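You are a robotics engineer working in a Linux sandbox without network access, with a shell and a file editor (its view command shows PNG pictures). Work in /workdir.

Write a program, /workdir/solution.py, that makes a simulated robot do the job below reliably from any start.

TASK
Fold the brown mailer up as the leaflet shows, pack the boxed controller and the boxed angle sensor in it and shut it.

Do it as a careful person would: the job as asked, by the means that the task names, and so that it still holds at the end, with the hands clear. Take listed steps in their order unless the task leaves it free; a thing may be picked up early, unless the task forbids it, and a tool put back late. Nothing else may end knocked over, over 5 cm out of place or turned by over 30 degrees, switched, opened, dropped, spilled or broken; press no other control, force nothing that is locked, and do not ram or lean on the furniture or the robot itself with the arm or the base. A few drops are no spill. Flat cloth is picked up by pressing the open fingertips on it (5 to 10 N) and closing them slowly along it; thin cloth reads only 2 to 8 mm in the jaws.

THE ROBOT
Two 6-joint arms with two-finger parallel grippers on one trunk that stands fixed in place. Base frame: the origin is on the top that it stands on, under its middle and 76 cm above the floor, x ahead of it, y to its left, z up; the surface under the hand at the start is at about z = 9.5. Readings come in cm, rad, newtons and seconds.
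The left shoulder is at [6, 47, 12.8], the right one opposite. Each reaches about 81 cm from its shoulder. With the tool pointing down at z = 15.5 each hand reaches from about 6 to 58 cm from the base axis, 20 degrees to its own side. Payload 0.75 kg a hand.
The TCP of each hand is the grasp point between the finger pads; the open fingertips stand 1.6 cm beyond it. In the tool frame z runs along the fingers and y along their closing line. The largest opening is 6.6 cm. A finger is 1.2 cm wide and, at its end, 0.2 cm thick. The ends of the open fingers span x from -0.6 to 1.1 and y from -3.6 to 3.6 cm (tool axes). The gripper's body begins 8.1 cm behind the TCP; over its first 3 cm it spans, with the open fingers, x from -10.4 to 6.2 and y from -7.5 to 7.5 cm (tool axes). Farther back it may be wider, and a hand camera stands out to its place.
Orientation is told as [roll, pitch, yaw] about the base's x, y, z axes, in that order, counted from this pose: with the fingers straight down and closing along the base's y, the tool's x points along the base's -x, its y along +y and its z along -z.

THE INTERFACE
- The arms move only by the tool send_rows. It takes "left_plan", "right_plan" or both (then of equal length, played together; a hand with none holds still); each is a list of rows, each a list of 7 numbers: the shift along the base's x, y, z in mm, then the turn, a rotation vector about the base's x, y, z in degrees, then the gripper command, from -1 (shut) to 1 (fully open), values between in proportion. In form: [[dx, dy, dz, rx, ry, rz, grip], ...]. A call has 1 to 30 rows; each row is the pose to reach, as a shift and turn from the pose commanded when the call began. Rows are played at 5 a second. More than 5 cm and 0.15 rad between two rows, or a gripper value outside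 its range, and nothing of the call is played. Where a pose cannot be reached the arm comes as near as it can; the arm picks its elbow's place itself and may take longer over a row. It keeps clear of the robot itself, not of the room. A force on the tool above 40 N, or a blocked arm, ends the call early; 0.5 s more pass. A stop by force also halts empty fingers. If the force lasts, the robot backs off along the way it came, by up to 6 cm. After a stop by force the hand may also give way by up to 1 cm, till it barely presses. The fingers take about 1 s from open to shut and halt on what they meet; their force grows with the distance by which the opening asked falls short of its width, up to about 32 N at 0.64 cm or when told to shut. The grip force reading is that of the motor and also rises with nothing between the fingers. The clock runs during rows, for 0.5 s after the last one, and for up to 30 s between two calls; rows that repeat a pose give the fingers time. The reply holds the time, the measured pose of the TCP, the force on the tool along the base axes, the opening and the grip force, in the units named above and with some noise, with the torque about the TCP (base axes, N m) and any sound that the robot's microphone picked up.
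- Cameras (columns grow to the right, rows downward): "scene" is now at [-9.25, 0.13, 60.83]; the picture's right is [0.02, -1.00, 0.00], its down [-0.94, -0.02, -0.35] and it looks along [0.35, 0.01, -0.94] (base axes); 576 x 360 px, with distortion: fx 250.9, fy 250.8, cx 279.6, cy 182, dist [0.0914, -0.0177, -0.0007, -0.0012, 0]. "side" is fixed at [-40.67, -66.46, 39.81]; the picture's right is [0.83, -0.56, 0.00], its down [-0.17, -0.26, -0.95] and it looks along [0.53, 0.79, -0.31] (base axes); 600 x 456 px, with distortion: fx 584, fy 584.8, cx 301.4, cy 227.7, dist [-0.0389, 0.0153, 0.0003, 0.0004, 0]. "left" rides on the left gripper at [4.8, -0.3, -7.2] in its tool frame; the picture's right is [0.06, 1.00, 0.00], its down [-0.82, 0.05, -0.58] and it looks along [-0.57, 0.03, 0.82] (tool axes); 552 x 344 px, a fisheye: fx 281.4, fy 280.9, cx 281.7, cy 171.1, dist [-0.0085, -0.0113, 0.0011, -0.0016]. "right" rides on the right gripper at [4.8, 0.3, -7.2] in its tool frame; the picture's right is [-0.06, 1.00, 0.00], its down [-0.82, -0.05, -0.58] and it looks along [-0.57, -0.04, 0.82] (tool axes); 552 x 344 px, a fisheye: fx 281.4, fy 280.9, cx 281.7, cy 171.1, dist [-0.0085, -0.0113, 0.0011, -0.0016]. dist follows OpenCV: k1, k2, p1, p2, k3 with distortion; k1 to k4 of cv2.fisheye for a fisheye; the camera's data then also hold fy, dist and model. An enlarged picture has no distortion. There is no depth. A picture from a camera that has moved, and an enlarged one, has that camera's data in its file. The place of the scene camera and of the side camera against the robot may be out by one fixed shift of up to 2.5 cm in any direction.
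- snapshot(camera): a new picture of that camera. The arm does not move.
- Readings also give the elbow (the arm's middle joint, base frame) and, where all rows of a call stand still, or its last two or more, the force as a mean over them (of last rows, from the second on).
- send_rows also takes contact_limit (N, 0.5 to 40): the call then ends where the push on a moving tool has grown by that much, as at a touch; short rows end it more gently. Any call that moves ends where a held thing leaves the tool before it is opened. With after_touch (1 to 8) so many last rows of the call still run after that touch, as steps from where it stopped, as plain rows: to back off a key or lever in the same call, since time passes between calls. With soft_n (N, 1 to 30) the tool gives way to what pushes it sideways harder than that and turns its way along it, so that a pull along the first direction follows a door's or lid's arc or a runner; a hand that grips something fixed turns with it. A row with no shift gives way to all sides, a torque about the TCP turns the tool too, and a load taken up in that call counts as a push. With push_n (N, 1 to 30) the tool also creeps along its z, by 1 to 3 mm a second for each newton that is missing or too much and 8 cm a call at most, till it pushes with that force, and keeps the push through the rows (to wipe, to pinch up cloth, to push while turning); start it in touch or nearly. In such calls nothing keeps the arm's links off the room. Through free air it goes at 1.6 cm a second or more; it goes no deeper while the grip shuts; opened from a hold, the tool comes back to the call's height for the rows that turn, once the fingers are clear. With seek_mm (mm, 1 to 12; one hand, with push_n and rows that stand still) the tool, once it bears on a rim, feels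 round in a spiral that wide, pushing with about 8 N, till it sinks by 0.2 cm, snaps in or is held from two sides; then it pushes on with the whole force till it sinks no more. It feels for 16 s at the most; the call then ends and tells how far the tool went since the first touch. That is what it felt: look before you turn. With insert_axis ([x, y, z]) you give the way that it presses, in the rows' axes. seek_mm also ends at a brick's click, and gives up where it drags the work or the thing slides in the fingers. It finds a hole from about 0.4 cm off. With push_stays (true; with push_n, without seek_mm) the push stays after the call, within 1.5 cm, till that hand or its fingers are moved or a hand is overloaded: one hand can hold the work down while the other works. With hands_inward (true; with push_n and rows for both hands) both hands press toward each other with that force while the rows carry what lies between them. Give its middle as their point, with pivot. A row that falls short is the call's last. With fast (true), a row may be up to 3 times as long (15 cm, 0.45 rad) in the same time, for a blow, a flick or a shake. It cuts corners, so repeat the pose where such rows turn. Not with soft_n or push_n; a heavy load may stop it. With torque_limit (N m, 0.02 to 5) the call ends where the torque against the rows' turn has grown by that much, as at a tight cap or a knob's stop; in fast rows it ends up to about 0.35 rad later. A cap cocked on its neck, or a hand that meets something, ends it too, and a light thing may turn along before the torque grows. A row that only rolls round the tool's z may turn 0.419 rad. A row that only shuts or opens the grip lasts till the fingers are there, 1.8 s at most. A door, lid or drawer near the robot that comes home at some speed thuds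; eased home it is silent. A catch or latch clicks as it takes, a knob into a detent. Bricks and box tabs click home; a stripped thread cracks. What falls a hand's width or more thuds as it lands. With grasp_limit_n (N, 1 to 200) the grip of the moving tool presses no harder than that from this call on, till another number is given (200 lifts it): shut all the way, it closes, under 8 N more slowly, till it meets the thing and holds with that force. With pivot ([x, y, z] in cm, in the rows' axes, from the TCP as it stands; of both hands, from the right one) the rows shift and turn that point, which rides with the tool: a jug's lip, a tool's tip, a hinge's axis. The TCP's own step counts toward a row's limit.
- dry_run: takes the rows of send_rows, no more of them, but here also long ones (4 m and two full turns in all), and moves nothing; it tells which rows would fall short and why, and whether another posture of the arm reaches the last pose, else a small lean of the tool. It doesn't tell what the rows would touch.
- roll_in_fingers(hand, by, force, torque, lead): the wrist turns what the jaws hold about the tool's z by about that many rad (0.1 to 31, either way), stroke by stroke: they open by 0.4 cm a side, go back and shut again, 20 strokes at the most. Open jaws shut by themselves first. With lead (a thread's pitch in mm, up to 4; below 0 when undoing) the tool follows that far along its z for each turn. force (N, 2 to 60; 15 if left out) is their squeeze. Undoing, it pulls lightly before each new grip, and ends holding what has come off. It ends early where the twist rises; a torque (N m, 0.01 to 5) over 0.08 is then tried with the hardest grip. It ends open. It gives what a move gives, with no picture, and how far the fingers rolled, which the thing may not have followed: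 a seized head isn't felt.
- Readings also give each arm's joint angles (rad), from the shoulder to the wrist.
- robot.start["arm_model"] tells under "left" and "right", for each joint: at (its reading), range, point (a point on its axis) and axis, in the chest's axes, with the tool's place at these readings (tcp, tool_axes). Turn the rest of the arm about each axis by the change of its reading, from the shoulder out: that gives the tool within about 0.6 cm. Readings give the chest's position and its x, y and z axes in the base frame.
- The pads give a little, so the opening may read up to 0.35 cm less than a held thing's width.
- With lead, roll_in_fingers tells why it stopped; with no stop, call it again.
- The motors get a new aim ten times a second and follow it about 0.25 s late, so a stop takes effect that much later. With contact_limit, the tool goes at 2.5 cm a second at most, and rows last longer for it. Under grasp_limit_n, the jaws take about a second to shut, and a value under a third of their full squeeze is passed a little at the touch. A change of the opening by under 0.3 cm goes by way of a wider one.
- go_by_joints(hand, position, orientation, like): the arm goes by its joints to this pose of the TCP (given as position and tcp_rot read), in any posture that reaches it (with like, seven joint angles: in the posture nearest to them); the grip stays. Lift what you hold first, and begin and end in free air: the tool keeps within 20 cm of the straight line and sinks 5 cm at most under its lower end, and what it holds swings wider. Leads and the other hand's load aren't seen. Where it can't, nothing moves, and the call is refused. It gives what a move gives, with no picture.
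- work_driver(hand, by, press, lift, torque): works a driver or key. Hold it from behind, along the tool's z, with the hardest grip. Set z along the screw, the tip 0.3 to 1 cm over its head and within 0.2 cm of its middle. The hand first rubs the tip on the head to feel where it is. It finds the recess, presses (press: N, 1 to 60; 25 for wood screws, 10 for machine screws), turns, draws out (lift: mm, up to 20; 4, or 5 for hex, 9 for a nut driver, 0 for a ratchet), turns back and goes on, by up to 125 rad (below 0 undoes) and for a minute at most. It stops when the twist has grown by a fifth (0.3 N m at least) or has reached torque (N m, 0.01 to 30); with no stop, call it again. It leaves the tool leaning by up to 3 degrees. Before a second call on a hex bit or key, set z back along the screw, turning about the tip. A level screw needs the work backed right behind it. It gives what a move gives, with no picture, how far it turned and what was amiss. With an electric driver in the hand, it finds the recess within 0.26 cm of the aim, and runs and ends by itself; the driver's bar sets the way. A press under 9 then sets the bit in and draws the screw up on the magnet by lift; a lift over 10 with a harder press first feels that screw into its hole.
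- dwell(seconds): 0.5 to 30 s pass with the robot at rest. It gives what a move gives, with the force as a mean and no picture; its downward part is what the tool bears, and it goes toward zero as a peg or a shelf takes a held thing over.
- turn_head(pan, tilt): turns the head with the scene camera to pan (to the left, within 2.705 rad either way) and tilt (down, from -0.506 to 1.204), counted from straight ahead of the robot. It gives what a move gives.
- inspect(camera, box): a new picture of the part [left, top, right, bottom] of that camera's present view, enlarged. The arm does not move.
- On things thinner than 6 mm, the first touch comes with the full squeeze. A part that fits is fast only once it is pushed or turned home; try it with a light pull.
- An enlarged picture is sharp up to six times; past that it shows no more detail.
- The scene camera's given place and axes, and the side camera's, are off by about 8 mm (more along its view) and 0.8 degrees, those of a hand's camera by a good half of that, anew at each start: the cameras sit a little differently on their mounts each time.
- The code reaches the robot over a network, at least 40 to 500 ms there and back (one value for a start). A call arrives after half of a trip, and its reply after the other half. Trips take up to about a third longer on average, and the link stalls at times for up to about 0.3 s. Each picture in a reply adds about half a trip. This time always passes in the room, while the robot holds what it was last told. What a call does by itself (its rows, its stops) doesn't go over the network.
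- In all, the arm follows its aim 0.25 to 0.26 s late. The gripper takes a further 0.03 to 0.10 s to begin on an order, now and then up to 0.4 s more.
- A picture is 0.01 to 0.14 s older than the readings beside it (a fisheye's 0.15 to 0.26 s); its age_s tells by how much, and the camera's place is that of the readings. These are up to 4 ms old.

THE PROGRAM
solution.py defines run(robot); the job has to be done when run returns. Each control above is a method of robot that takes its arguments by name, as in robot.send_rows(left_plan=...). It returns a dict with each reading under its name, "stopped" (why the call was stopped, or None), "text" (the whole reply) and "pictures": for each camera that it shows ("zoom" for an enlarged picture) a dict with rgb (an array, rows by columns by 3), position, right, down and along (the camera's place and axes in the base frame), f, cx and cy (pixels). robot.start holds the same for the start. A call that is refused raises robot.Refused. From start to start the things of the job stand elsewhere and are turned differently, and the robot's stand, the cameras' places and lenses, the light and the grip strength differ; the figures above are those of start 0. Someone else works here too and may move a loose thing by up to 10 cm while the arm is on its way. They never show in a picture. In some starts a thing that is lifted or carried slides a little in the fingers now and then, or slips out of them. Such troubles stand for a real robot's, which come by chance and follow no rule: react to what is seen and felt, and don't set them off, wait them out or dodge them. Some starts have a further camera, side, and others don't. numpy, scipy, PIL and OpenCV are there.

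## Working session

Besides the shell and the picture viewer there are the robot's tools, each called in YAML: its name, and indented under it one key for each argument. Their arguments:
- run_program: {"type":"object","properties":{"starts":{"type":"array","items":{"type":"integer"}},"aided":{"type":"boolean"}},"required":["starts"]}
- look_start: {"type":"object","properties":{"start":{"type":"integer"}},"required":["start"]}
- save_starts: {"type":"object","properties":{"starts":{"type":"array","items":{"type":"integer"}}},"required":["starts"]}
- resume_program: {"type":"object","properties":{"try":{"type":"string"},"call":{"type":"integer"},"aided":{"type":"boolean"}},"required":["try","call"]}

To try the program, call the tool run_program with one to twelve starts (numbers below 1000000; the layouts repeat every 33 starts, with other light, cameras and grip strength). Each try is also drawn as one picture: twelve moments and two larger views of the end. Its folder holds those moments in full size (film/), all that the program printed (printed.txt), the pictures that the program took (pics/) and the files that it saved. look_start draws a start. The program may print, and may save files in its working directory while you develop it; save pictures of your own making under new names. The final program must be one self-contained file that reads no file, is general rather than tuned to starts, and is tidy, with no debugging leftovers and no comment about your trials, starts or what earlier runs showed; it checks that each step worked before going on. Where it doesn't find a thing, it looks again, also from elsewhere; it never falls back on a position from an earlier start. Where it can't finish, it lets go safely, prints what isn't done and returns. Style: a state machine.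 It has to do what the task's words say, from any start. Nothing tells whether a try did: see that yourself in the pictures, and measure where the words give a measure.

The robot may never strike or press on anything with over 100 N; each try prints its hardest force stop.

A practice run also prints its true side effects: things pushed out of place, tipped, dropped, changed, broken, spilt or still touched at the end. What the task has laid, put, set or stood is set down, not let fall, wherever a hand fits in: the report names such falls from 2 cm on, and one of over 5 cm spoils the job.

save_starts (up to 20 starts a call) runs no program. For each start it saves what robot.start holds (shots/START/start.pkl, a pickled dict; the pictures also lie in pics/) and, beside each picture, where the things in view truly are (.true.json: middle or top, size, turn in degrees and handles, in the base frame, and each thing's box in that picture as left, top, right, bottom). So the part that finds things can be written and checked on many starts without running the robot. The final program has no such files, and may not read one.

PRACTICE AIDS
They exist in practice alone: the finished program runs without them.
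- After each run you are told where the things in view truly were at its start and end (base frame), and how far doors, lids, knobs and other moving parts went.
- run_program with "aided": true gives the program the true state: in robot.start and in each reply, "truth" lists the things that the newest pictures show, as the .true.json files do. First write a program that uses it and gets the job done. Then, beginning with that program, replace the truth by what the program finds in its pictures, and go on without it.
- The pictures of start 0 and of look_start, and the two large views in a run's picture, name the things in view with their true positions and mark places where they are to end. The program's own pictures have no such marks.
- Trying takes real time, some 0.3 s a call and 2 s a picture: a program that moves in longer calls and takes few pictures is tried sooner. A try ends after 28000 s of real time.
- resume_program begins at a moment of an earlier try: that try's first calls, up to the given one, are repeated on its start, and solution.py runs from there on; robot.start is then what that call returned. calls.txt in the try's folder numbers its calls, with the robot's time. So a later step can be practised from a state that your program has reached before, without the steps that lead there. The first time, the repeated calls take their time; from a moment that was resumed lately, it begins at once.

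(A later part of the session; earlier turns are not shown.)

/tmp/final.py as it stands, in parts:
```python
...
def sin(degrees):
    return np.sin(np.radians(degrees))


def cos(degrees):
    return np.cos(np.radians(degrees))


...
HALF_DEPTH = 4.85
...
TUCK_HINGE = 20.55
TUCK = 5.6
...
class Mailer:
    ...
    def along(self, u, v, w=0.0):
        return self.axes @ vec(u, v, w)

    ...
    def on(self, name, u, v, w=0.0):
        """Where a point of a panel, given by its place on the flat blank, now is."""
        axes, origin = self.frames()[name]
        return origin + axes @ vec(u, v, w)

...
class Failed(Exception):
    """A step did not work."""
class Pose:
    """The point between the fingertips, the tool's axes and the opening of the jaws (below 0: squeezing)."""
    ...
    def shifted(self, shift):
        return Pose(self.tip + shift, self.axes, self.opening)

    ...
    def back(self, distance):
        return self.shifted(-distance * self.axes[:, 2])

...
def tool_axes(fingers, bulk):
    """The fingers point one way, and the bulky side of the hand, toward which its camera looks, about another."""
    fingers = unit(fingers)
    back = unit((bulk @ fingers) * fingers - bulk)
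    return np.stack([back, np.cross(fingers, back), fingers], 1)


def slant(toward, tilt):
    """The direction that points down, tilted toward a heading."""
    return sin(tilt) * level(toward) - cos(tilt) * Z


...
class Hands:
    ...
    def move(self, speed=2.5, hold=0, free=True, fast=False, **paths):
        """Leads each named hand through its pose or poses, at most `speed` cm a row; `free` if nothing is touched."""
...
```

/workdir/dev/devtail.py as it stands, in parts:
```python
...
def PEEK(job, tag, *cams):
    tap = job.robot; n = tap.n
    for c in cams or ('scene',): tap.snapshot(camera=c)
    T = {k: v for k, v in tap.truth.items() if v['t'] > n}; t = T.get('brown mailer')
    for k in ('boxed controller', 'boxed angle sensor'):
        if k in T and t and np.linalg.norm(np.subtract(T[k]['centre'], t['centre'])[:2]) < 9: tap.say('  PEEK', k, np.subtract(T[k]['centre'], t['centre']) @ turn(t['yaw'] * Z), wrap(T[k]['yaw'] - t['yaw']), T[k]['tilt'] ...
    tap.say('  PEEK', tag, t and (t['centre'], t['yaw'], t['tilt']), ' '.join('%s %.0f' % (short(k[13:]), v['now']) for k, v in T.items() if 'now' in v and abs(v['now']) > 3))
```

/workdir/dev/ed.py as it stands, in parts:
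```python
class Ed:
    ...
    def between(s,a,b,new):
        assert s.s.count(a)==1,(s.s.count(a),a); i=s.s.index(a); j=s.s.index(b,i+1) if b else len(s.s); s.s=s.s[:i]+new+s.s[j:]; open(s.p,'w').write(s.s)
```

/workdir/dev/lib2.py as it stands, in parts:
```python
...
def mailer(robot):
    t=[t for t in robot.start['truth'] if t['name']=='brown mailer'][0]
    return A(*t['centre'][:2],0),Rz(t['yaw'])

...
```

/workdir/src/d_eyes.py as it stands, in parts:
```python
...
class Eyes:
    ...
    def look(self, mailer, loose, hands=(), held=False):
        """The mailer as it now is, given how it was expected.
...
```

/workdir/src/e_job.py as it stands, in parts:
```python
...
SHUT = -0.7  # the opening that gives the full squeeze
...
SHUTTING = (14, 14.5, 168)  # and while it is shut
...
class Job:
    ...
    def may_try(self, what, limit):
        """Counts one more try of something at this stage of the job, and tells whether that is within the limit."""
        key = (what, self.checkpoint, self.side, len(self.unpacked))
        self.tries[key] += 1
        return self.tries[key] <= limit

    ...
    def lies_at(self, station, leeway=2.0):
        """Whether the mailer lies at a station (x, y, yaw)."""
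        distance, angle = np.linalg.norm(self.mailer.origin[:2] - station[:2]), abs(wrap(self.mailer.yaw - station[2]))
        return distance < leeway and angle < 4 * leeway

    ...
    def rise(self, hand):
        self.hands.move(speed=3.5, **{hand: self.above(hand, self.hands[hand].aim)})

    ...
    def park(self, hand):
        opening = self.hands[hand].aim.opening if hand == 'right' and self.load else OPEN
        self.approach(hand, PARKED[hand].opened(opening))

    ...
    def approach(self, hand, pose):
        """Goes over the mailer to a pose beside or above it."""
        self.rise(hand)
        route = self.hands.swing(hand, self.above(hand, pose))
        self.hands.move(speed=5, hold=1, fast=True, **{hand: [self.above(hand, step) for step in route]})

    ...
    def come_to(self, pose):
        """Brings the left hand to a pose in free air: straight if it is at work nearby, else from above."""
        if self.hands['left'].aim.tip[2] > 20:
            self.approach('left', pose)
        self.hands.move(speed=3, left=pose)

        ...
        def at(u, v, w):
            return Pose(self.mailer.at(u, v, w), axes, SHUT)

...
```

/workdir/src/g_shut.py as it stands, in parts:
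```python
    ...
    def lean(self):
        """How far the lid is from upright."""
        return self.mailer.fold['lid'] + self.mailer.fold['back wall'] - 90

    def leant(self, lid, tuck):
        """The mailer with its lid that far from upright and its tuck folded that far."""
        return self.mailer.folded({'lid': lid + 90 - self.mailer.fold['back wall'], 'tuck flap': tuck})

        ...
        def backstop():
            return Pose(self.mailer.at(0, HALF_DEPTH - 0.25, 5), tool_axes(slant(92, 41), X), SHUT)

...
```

```bash
cd /workdir && grep -n "STATE\|FAILED" runs/093_start113/log.txt | head -8; sed -n '1,3p;36,44p' runs/093_start113/calls.txt | cut -c1-120; wc -l runs/093_start113/calls.txt; sed 's/LFE [0-9].*RIW [0-9]*//; s/RLWi.*//' runs/093_start113/log.txt | grep -v "boxed\|TEXT" | sed -n '8,24p' | cut -c1-150
```

```text
3:712 #328 STATE exp
14:742 #343 STATE press_lid
19:770 #357 FAILED press_lid the lid does not stay shut
20:770 #357 STATE recover
22:778 #366 STATE lean_lid
31:808 #382 STATE press_lid
38:838 #397 FAILED press_lid the lid does not stay shut
39:838 #397 STATE recover
1 0.9 s go_by_joints
2 1.8 s go_by_joints
3 3.2 s send_rows
36 75.4 s inspect
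37 76.8 s send_rows
38 79.4 s send_rows
39 79.6 s inspect
40 83.1 s send_rows
41 91.4 s send_rows
42 94.2 s send_rows
43 94.5 s inspect
44 101.4 s send_rows
564 runs/093_start113/calls.txt
739 #340   entered l tip [14.72 17.53  7.84] err [ 0.05  0.19 -0.28] rot [0.18 0.03 0.34] F [-1.   4.9  0.5] w 4.68
739 #340   entered r tip [12.89  9.65  5.  ] err [-0.12 -0.   -0.1 ] rot [ 0.45 -0.08 -0.14] F [-0.5 -4.4  0.8] w 0.0
739 #341   PEEK entered ([14.4, 14.5, 0.1], 168.0, 0) TF 81 L 70 
742 #343 STATE press_lid
744 #345   shut l tip [14.75 18.21  6.4 ] err [-0.05 -0.4   0.35] rot [-0.96 -0.41  0.15] F [-0.2  0.1 16.3] w 6.58
757 #353   look 227 0.67 at [13.91 14.48  0.1 ] yaw 169.1 err [-0.39 -0.02  0.  ] 0.1 tilt 0 FW 85 BW 91/91 L 91/49 TF 88/34  
757 #353   look 254 0.70 at [13.9  14.48  0.1 ] yaw 169.1 err [-0.4  -0.02  0.  ] 0.1 tilt 0 FW 85 BW 92/91 L 30/49 TF 89/34  
757 #355   look 17 0.07 at [14.87 17.6   0.1 ] yaw -158.6 err [ 0.57  3.1  -0.  ] 32.4 tilt 0 FW 86 BW 91/91 L 91/49 TF 88/34  
770 #357 FAILED press_lid the lid does not stay shut
770 #357 STATE recover
778 #366   look 199 0.99 at [13.91 14.49  0.1 ] yaw 169.1 err [-0.39 -0.01  0.  ] 0.1 tilt 0 FW 85/85 BW 93 L 47/49 TF 37/34  
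778 #366 STATE lean_lid
785 #369   look 198 0.99 at [13.91 14.49  0.1 ] yaw 169.1 err [-0.39 -0.01  0.  ] 0.1 tilt 0 FW 84/85 BW 93 L 47/49 TF 36/34 /85 
797 #375   backed l tip [14.42 17.01 10.14] err [0.05 0.16 0.16] rot [ 0.06 -0.24 -0.16] F [-1.2  2.8  2. ] w 4.85
797 #375   backed r tip [13.05 10.38  6.43] err [0.   0.4  1.33] rot [ 1.66 -0.2   0.01] F [ -0.7 -10.8  11.1] w 0.02
799 #377   look 72 0.74 at [13.79 15.07  0.1 ] yaw 169.6 err [-0.41 -0.03 -0.  ] 0.6 tilt 0 FW 85/85 BW 92/91 L 58/68 TF 105/41 /85 
799 #379   look 75 0.77 at [13.79 15.12  0.1 ] yaw 169.6 err [-0.41 -0.08 -0.  ] 0.6 tilt 0 FW 85/85 BW 93/91 L 58/68 TF 105/41 /85 
```

```bash
cd /workdir && for d in runs/089_*; do awk '/STATE/{s=$4} s=="lean_lid" && / look /{n++; if(n==2) printf "mid %s ", $5} s=="press_lid" && / look /{printf "fin %s ", $5} END{print ""}' $d/log.txt; done | tr '\n' '|'; cp -r src /tmp/src_089 && python3 - <<'E'
import sys; sys.path.insert(0,'dev')
from ed import Ed
e=Ed('src/d_eyes.py')
e("def look(self, mailer, loose, hands=(), held=False):","def look(self, mailer, loose, hands=(), held=False, least=0.62):")
e("""those off by 10 or more are tried at every angle.\"\"\"""","""those off by 10 or more are tried at every angle.
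        `least` is the share of its edges that the pictures must bear out.\"\"\"""")
e("if share < 0.62:\n            raise Failed('the mailer is not to be made out in the pictures')","if share < least:\n            raise Failed('the pictures do not show the mailer as it should be')")
e=Ed('src/g_shut.py')
e.between("    def lean_lid(self):","        first = self.mailer.fold['tuck flap'] - 20",'''    def backstop(self):
        """The right hand with its fingertips against the back wall, so that the mailer cannot slide away."""
        return Pose(self.mailer.at(0, HALF_DEPTH - 0.25, 5), tool_axes(slant(92, 41), X), SHUT)

    def back_mailer(self):
        self.approach('right', self.backstop().back(4))
        self.hands.move(right=[self.backstop().back(4), self.backstop().back(1.5)])
        self.hands.move(speed=0.5, free=False, right=self.backstop())

    def refold_tuck(self):
        """Pushes on the edge of a tuck that has missed the mailer, which lifts the lid and creases the tuck anew."""
        def at_edge(lid, tuck):
            edge = self.leant(lid, tuck).on('tuck flap', 0, TUCK_HINGE + TUCK)
            axes = tool_axes(self.mailer.along(0, -sin(10), -cos(10)), self.mailer.along(-1, 0))
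            return Pose(edge + self.mailer.along(0, -0.5, -1), axes, SHUT)

        path = [at_edge(*step) for step in np.linspace((self.lean(), self.mailer.fold['tuck flap']), (22, 100), 9)]
        ahead = path[0].shifted(self.mailer.along(0, -1.5))
        self.back_mailer()
        self.come_to(ahead.shifted(3 * Z))
        self.hands.move(speed=0.5, free=False, left=[ahead] + path)
        SHOW('refolded'); PEEK(self, 'refolded')
        self.hands.move(speed=1, free=False, left=path[:1:-1] + [ahead, ahead.shifted(4 * Z)])
        self.hands.move(right=self.backstop().back(6))
        self.rise('left')
        self.park('right')
        self.mailer = self.leant(35, 48)
        self.look({'lid': 12, 'tuck flap': 12})
        return 'lean_lid'

    def lean_lid(self):
        """The left hand leans the lid over and leads the tuck in behind the front wall, while the right backs it."""
        arm = self.hands['left']
        if self.lean() > 65:
            return 'press_lid'
        if self.lean() < 20 and not self.lies_at(SHUTTING, 3):
            return 'hold_tuck'
        if self.lean() > 20 and self.mailer.fold['tuck flap'] < 41 and self.may_try('refold', 3):
            return 'refold_tuck'
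''')
e("""        self.approach('right', backstop().back(4))
        self.hands.move(right=[backstop().back(4), backstop().back(1.5)])
        self.hands.move(speed=0.5, free=False, right=backstop())
        self.mailer""","""        self.back_mailer()
        self.mailer""")
e("self.hands.move(right=backstop().back(6))","self.hands.move(right=self.backstop().back(6))")
e("self.look({'lid': 7, 'tuck flap': 7}).folded","self.look({'lid': 7, 'tuck flap': 7}, least=0.85).folded")
e("self.look({'lid': 10, 'tuck flap': 10}, hands=['right'])","self.look({'lid': 10, 'tuck flap': 10}, hands=['right'], least=0.75)")
E
python3 dev/build.py RESUME=093_start113@366 STATE=lean_lid
```

```text
mid 1.00 fin 0.95 |mid 0.99 fin 0.94 fin 0.95 |mid 0.99 fin 0.94 fin 0.91 |mid 1.00 fin 0.92 fin 0.89 |mid 0.99 fin 0.96 |mid 0.97 fin 0.96 fin 0.92 |mid 0.98 fin 0.93 fin 0.90 |mid 0.99 fin 0.95 |mid 0.98 fin 0.94 fin 0.90 |mid 0.99 fin 0.98 fin 0.96 fin 0.96 |mid 0.98 fin 0.96 |mid 0.98 fin 0.93 fin 0.89 |
```

resume_program:
  try: "093_start113"
  call: 366
  aided: true

```text
start 113: the program ran to its end; ended at 853 s after 42 calls; force stops 0; side effects: none; picture: runs/094_start113/film.png
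truly, at the start (base frame, cm): brown mailer middle [3.6, 21.0, 0.1], turned -82.0 degrees; boxed controller middle [15.9, -22.3, 1.4], turned -25.0 degrees; brown mailer inside top [4.0, 21.0, 0.3], turned -82.0 degrees; boxed angle sensor middle [12.2, -30.2, 1.4], turned -25.0 degrees; red battery lead middle [34.3, -5.0, 12.0]; red crocodile clip middle [40.9, -7.8, 20.3], turned -85.0 degrees; lead battery middle [44.3, -8.1, 14.9], turned -85.0 degrees; red motor switch middle [28.8, -21.0, 11.8], turned to 12.0 degrees (shut -12.0, open 12.0); black switch box middle [28.8, -21.0, 10.5], turned -90.0 degrees; mailer leaflet middle [48.5, 32.4, 13.3], turned -95.0 degrees; black battery lead middle [40.1, -22.7, 13.5]; grey usb cable middle [49.0, -1.1, 4.1]; brown mailer tuck flap middle [26.8, 24.3, 0.1], turned to -0.0 degrees (shut 90.0, open 0.0); grey usb plug middle [47.6, -19.4, 11.7], turned 75.0 degrees; brown mailer right lid wing middle [20.7, 13.8, 0.1], turned to 0.0 degrees (shut 90.0, open 0.0); loose-ended white wire middle [40.4, -27.4, 12.0]
truly, at the end (base frame, cm): brown mailer middle [14.4, 15.9, 0.1], turned 170.0 degrees; boxed controller middle [11.4, 16.1, 1.3], turned -98.0 degrees; brown mailer inside top [14.3, 15.5, 0.3], turned 170.0 degrees; boxed angle sensor middle [17.6, 15.0, 1.2], turned -100.0 degrees; red motor switch middle [28.8, -21.0, 11.8], turned to 12.0 degrees (shut -12.0, open 12.0); black switch box middle [28.8, -21.0, 10.5], turned -90.0 degrees; brown mailer front wall middle [15.3, 20.9, 3.2], turned to 85.0 degrees (shut 90.0, open 0.0); grey spares tray middle [14.1, -26.1, 0.5], turned -25.0 degrees; brown mailer lid middle [14.4, 15.9, 6.2], turned to 91.4 degrees (shut 90.0, open 0.0); brown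 mailer tuck flap middle [15.2, 20.5, 3.1], turned to 88.1 degrees (shut 90.0, open 0.0); brown mailer left wall top middle [22.2, 14.5, 6.4], turned to 83.9 degrees (shut 90.0, open 0.0); red battery lead middle [34.3, -5.0, 12.0]; brown mailer left front ear middle [22.7, 17.5, 3.3], turned to 89.4 degrees (shut 90.0, open 0.0); brown mailer right wall top middle [6.6, 17.2, 6.4], turned to 94.6 degrees (shut 90.0, open 0.0); red supply lead middle [30.0, -35.0, 10.1]; brown mailer left lid wing middle [21.4, 14.5, 3.9], turned to 92.7 degrees (shut 90.0, open 0.0)
truly, parts that move: red motor switch turns from -12 (shut) to 12 (open) degrees: 12 at the start, 12 to 12 on the way, 12 at the end; brown mailer tuck flap turns from 90 (shut) to 0 (open) degrees: -0 at the start, -0 to 107.9 on the way, 88.1 at the end; brown mailer right lid wing turns from 90 (shut) to 0 (open) degrees: 0 at the start, 0 to 93.7 on the way, 93.5 at the end; brown mailer lid turns from 90 (shut) to 0 (open) degrees: 1.5 at the start, 1.5 to 91.5 on the way, 91.4 at the end; brown mailer left lid wing turns from 90 (shut) to 0 (open) degrees: 92.9 at the start, 92.7 to 92.9 on the way, 92.7 at the end; brown mailer right wall top turns from 90 (shut) to 0 (open) degrees: 95.3 at the start, 94.6 to 95.3 on the way, 94.6 at the end; brown mailer left wall top turns from 90 (shut) to 0 (open) degrees: 84.1 at the start, 83.9 to 84.1 on the way, 83.9 at the end; brown mailer front wall turns from 90 (shut) to 0 (open) degrees: 86.3 at the start, 85 to 86.3 on the way, 85 at the end
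```

```bash
cd /workdir && d=$(ls -d runs/094_*) && sed 's/LFE [0-9].*RIW [0-9]*//; s/RLWi.*//' $d/log.txt | grep -v "boxed\|TEXT" | head -40 | cut -c1-150
```

```text
773 #366 resumed 778.3000000000001 lean_lid
778 #366 STATE lean_lid
778 #366 STATE refold_tuck
796 #374   refolded l tip [14.69 18.67 11.27] err [-0.01  0.03  0.13] rot [ 0.01 -0.1   0.15] F [-0.5  5.2  1.5] w 0.0
796 #374   refolded r tip [13.02 10.17  4.99] err [-0.02  0.2  -0.11] rot [-0.06  0.01 -0.09] F [-0.9 -4.3  1.1] w 0.0
796 #375   PEEK refolded ([14.4, 15.1, 0.2], 169.0, 1) TF 106 L 16 LLWi 93 FW 85 
807 #381   look 196 1.00 at [13.98 14.99  0.1 ] yaw 170.3 err [-0.42 -0.11  0.  ] 0.3 tilt 0 FW 84/85 BW 92 L 37/38 TF 54/54  
807 #381 STATE lean_lid
812 #384   look 193 0.99 at [13.98 15.    0.1 ] yaw 170.3 err [-0.42 -0.1   0.  ] 0.3 tilt 0 FW 84/85 BW 92/91 L 37/38 TF 54/54  
824 #390   backed l tip [14.3  16.76 11.86] err [ 0.01 -0.09  0.24] rot [ 0.27 -0.22 -0.06] F [-0.6  6.1  0.7] w 4.31
824 #390   backed r tip [13.46 10.74  6.39] err [0.26 0.28 1.29] rot [ 1.56 -0.43 -0.22] F [ -1.2 -13.4  10.9] w 0.0
826 #392   look 117 0.94 at [13.99 15.46  0.1 ] yaw 170.6 err [-0.41 -0.04 -0.  ] 0.6 tilt 0 FW 84/85 BW 92/91 L 49/50 TF 104/107 /85 
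826 #392   lag [-0.05 -0.24 -0.13]
830 #393   entered l tip [14.3  17.67  7.53] err [-0.04  0.06  0.08] rot [ 0.23  0.13 -0.03] F [-0.7  5.6  0.5] w 4.96
830 #393   entered r tip [13.47 10.88  6.38] err [0.26 0.41 1.28] rot [ 1.56 -0.43 -0.1 ] F [ -0.5 -10.4   9.1] w 0.0
834 #395 STATE press_lid
836 #397   shut l tip [14.59 19.64  6.16] err [-0.08 -0.21  0.11] rot [-0.03  0.14 -0.03] F [-0.5 -0.8  6.7] w 6.57
837 #398   shut l tip [14.59 19.61  6.14] err [-0.04 -0.36  0.39] rot [-0.35 -0.05 -0.1 ] F [ 0.1  0.2 16.5] w 6.54
850 #406   look 326 0.98 at [14.   15.79  0.1 ] yaw 170.6 err [-0.4  -0.11  0.  ] 0.6 tilt 0 FW 85 BW 91/91 L 91/91 TF 88  
850 #406   look 353 0.94 at [14.   15.79  0.1 ] yaw 170.6 err [-0.4  -0.11 -0.  ] 0.6 tilt 0 FW 85 BW 91/91 L 88/91 TF 88  
858 #408 END done cpu 76
```

```bash
cd /workdir && cat src/g_shut.py
```

```text
    # ---- shutting

    def hold_tuck(self):
        """The left hand takes the mailer by the tuck flap, at the top of the upright lid."""
        self.take_hold('left', 'tuck flap', 0, -1)
        return 'choose_wing'

    def choose_wing(self):
        """Goes on with a wing that is not folded yet, or else with the tuck flap."""
        self.side = 'right' if self.mailer.fold['right lid wing'] < 75 else 'left'
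        return 'fold_wing' if self.mailer.fold[f'{self.side} lid wing'] < 75 else 'fold_tuck'

    def wing_pose(self, u, w, behind):
        """One fingertip `u` outside the lid's edge and `w` before its face, the other that far behind the lid."""
        s, axes = SIDES[self.side], self.mailer.frames()['lid'][0]
        tip = self.mailer.on('lid', s * (WING_HINGE + u), LID_HINGE + 4.4, (w - behind) / 2)
        return Pose(tip, tool_axes(axes @ vec(-s * sin(53), -cos(53), 0), Z), w + behind)

    def settle(self):
        """Lets the mailer, which can swivel in the grip, stand flat again and takes the tuck anew."""
        arm = self.hands['left']
        self.hands.holder = None
        level_with = arm.aim.shifted(max(0, arm.pose.tip[2] - arm.aim.tip[2]) * Z)
        self.hands.move(free=False, hold=1, left=[level_with, level_with.opened(0.6), level_with.opened(1.6)])
        self.look()
        grip = self.wall_pose(self.mailer, 'tuck flap', 0, -1)
        self.hands.move(hold=2, free=False, left=[grip.opened(1.6), grip])
        self.note_hold('left', 'tuck flap')

    def fold_wing(self):
        """The left hand turns a wing to the right one, which sweeps it round and pinches its crease."""
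        def sweeping(angle):
            return self.wing_pose(3.2 * cos(angle) + 0.35 * sin(angle), 3.2 * sin(angle) - 0.1 * cos(angle), 1.0)

        name = f'{self.side} lid wing'
        stations = [(11, 18, 10), (7.5, 18, -50)] if self.side == 'right' else [(10, 18, -30), (13, 18, 108)]
        self.slide(*stations, lift=0.4)
        self.settle()
        self.hands.move(speed=0.5, free=False, left=self.pressing('left', self.hands['left'].aim, 0.4))
        start = sweeping(-22)
        self.approach('right', start.back(5))
        self.hands.move(right=[start.back(5), start])
        wide = self.wing_pose(-2.3, 2.6, 0.8)
        self.hands.move(speed=0.7, free=False, right=[sweeping(angle) for angle in np.r_[-10:126:15]] + [wide])
        SHOW('swept', 'right')
        self.hands.move(speed=0.5, free=False, hold=3, right=[self.wing_pose(-2.3, w, 0.1) for w in (1.8, 1.0, 0.25)])
        SHOW('pinched', 'right')
        easing = [self.wing_pose(-2.3, 1.0, 0.4), wide] + [sweeping(angle) for angle in (115, 95, 70)]
        self.hands.move(speed=0.7, free=False, right=easing + [sweeping(70).back(5)])
        self.mailer = self.mailer.folded({name: 95})
        self.look({name: 10, 'lid': 4, 'back wall': 4}, hands=['right'], held=True)
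        self.expect(name, 75)
        self.mailer = self.mailer.folded({name: 95})
        self.park('right')
        return 'choose_wing'

    def fold_tuck(self):
        """Brings the mailer to where it is to be shut, and creases the tuck flap by turning the hand that holds it."""
        self.slide(SHUTTING, lift=0.4)
        self.settle()
        pressed = self.mailer.placed(*self.mailer.origin[:2], self.mailer.yaw, -0.4)
        angles = np.r_[self.mailer.fold['tuck flap']:96:4, 96:51:-4]
        self.carry([pressed.folded({'tuck flap': angle}) for angle in angles])
        self.let_go()
        self.look({'back wall': 4, 'lid': 6, 'tuck flap': 12})
        self.expect('tuck flap', 35)
        return 'lean_lid'

    def lean(self):
        """How far the lid is from upright."""
        return self.mailer.fold['lid'] + self.mailer.fold['back wall'] - 90

    def leant(self, lid, tuck):
        """The mailer with its lid that far from upright and its tuck folded that far."""
        return self.mailer.folded({'lid': lid + 90 - self.mailer.fold['back wall'], 'tuck flap': tuck})

    def spanning(self, front, tilt, opening):
        """The pose with one fingertip at a point and the other toward the back wall, raised by that angle."""
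        line = self.mailer.along(0, cos(tilt), sin(tilt))
        axes = tool_axes(self.mailer.along(0, sin(tilt), -cos(tilt)), self.mailer.along(-1, 0))
        return Pose(front + opening / 2 * line, axes, opening)

    def astride(self, lid, tuck, gap=0.0):
        """The hand astride the tuck's crease: one fingertip on the tuck, the other on the lid or `gap` behind it."""
        mailer, tilt = self.leant(max(lid, self.lean()), tuck), np.interp(lid, (0, 40, 60, 72), (-14, 15, 14, 10))
        front = mailer.on('tuck flap', 0, TUCK_HINGE + np.interp(lid, (57, 72), (3.5, 2.2)), -0.1)
        normal, line = mailer.frames()['lid'][0][:, 2], mailer.along(0, cos(tilt), sin(tilt))
        span = (mailer.on('lid', 0, LID_HINGE, -0.1) - front) @ normal / (line @ normal)
        return self.spanning(front, tilt, min(OPEN, span + gap))

    def bearing(self, lid, reach, tilt):
        """The open hand with its rear fingertip on the lid, `reach` from the hinge."""
        tip = self.leant(lid, 0).on('lid', 0, LID_HINGE + reach, -0.1)
        return self.spanning(tip - OPEN * self.mailer.along(0, cos(tilt), sin(tilt)), tilt, OPEN)

    def backstop(self):
        """The right hand with its fingertips against the back wall, so that the mailer cannot slide away."""
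        return Pose(self.mailer.at(0, HALF_DEPTH - 0.25, 5), tool_axes(slant(92, 41), X), SHUT)

    def back_mailer(self):
        self.approach('right', self.backstop().back(4))
        self.hands.move(right=[self.backstop().back(4), self.backstop().back(1.5)])
        self.hands.move(speed=0.5, free=False, right=self.backstop())

    def refold_tuck(self):
        """Pushes on the edge of a tuck that has missed the mailer, which lifts the lid and creases the tuck anew."""
        def at_edge(lid, tuck):
            edge = self.leant(lid, tuck).on('tuck flap', 0, TUCK_HINGE + TUCK)
            axes = tool_axes(self.mailer.along(0, -sin(10), -cos(10)), self.mailer.along(-1, 0))
            return Pose(edge + self.mailer.along(0, -0.5, -1), axes, SHUT)

        path = [at_edge(*step) for step in np.linspace((self.lean(), self.mailer.fold['tuck flap']), (22, 100), 9)]
        ahead = path[0].shifted(self.mailer.along(0, -1.5))
        self.back_mailer()
        self.come_to(ahead.shifted(3 * Z))
        self.hands.move(speed=0.5, free=False, left=[ahead] + path)
        SHOW('refolded'); PEEK(self, 'refolded')
        self.hands.move(speed=1, free=False, left=path[:1:-1] + [ahead, ahead.shifted(4 * Z)])
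        self.hands.move(right=self.backstop().back(6))
        self.rise('left')
        self.park('right')
        self.mailer = self.leant(35, 48)
        self.look({'lid': 12, 'tuck flap': 12})
        return 'lean_lid'

    def lean_lid(self):
        """The left hand leans the lid over and leads the tuck in behind the front wall, while the right backs it."""
        arm = self.hands['left']
        if self.lean() > 65:
            return 'press_lid'
        if self.lean() < 20 and not self.lies_at(SHUTTING, 3):
            return 'hold_tuck'
        if self.lean() > 20 and self.mailer.fold['tuck flap'] < 41 and self.may_try('refold', 3):
            return 'refold_tuck'
        first = self.mailer.fold['tuck flap'] - 20
        self.approach('left', self.astride(self.lean(), first, 3))
        self.look()
        rest, start = self.lean(), self.astride(self.lean(), first, 3)
        self.hands.move(left=[start.shifted(2 * Z), start])
        steps = [(rest, tuck, gap) for tuck, gap in zip(np.linspace(first, 88, 6), np.linspace(3, 1.5, 6))]
        steps += [step for step in ((5, 90, 0.3), (20, 92, 0.1)) if step[0] > rest] + [(30, 94)]
        self.hands.move(speed=0.6, free=False, left=[self.astride(*step) for step in steps])
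        self.back_mailer()
        self.mailer = self.mailer.folded({'back wall': 91})
        SHOW('backed')
        self.hands.move(speed=0.4, free=False, hold=1, left=[self.astride(*step) for step in ((36, 98), (42, 103))])
        self.mailer = self.leant(42, 105)
        self.mailer = self.look({'lid': 7, 'tuck flap': 7}, least=0.85).folded({'back wall': 91})
        lag = np.clip(arm.aim.tip - arm.pose.tip, -0.5, 0.5)
        SAY('  lag', lag)
        steps = ((48, 112), (54, 113), (60, 111), (66, 103), (72, 95))
        self.hands.move(speed=0.4, free=False, hold=1, left=[self.astride(*step).shifted(lag) for step in steps])
        SHOW('entered')
        self.hands.move(right=self.backstop().back(6))
        steps = ((77, 5.3, 6), (81, 5.5, 2))
        self.hands.move(speed=0.3, free=False, left=[self.bearing(*step).shifted(lag) for step in steps])
        return 'press_lid'

    def press_lid(self):
        """Presses the lid flat, and looks across it from low down to see that it stays so."""
        arm, flat = self.hands['left'], self.bearing(92, 5.8, 0)
        if arm.aim.tip[2] > 20:
            self.come_to(self.bearing(min(self.lean(), 80), 5.8, 0).back(3))
        self.hands.move(speed=0.5, free=False, left=self.bearing(84, 5.7, 0))
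        for depth in (0.2, 0.5, 0.8, 1.1):
            self.hands.move(speed=0.5, free=False, hold=1, left=self.pressing('left', flat, depth))
            SHOW('shut', 'left')
            if arm.force[2] > 11:
                break
        self.hands.move(speed=1, free=False, left=[flat, flat.back(6)])
        self.park('left')
        self.approach('right', LOOKOUT)
        self.hands.move(hold=1, right=LOOKOUT)
        self.mailer = self.mailer.folded({'back wall': 91, 'lid': 91, 'tuck flap': 88})
        self.look({'lid': 10, 'tuck flap': 10}, hands=['right'], least=0.75)
        self.park('right')
        if self.lean() < 86.5:
            raise Failed('the lid does not stay shut')
        return 'done'
```

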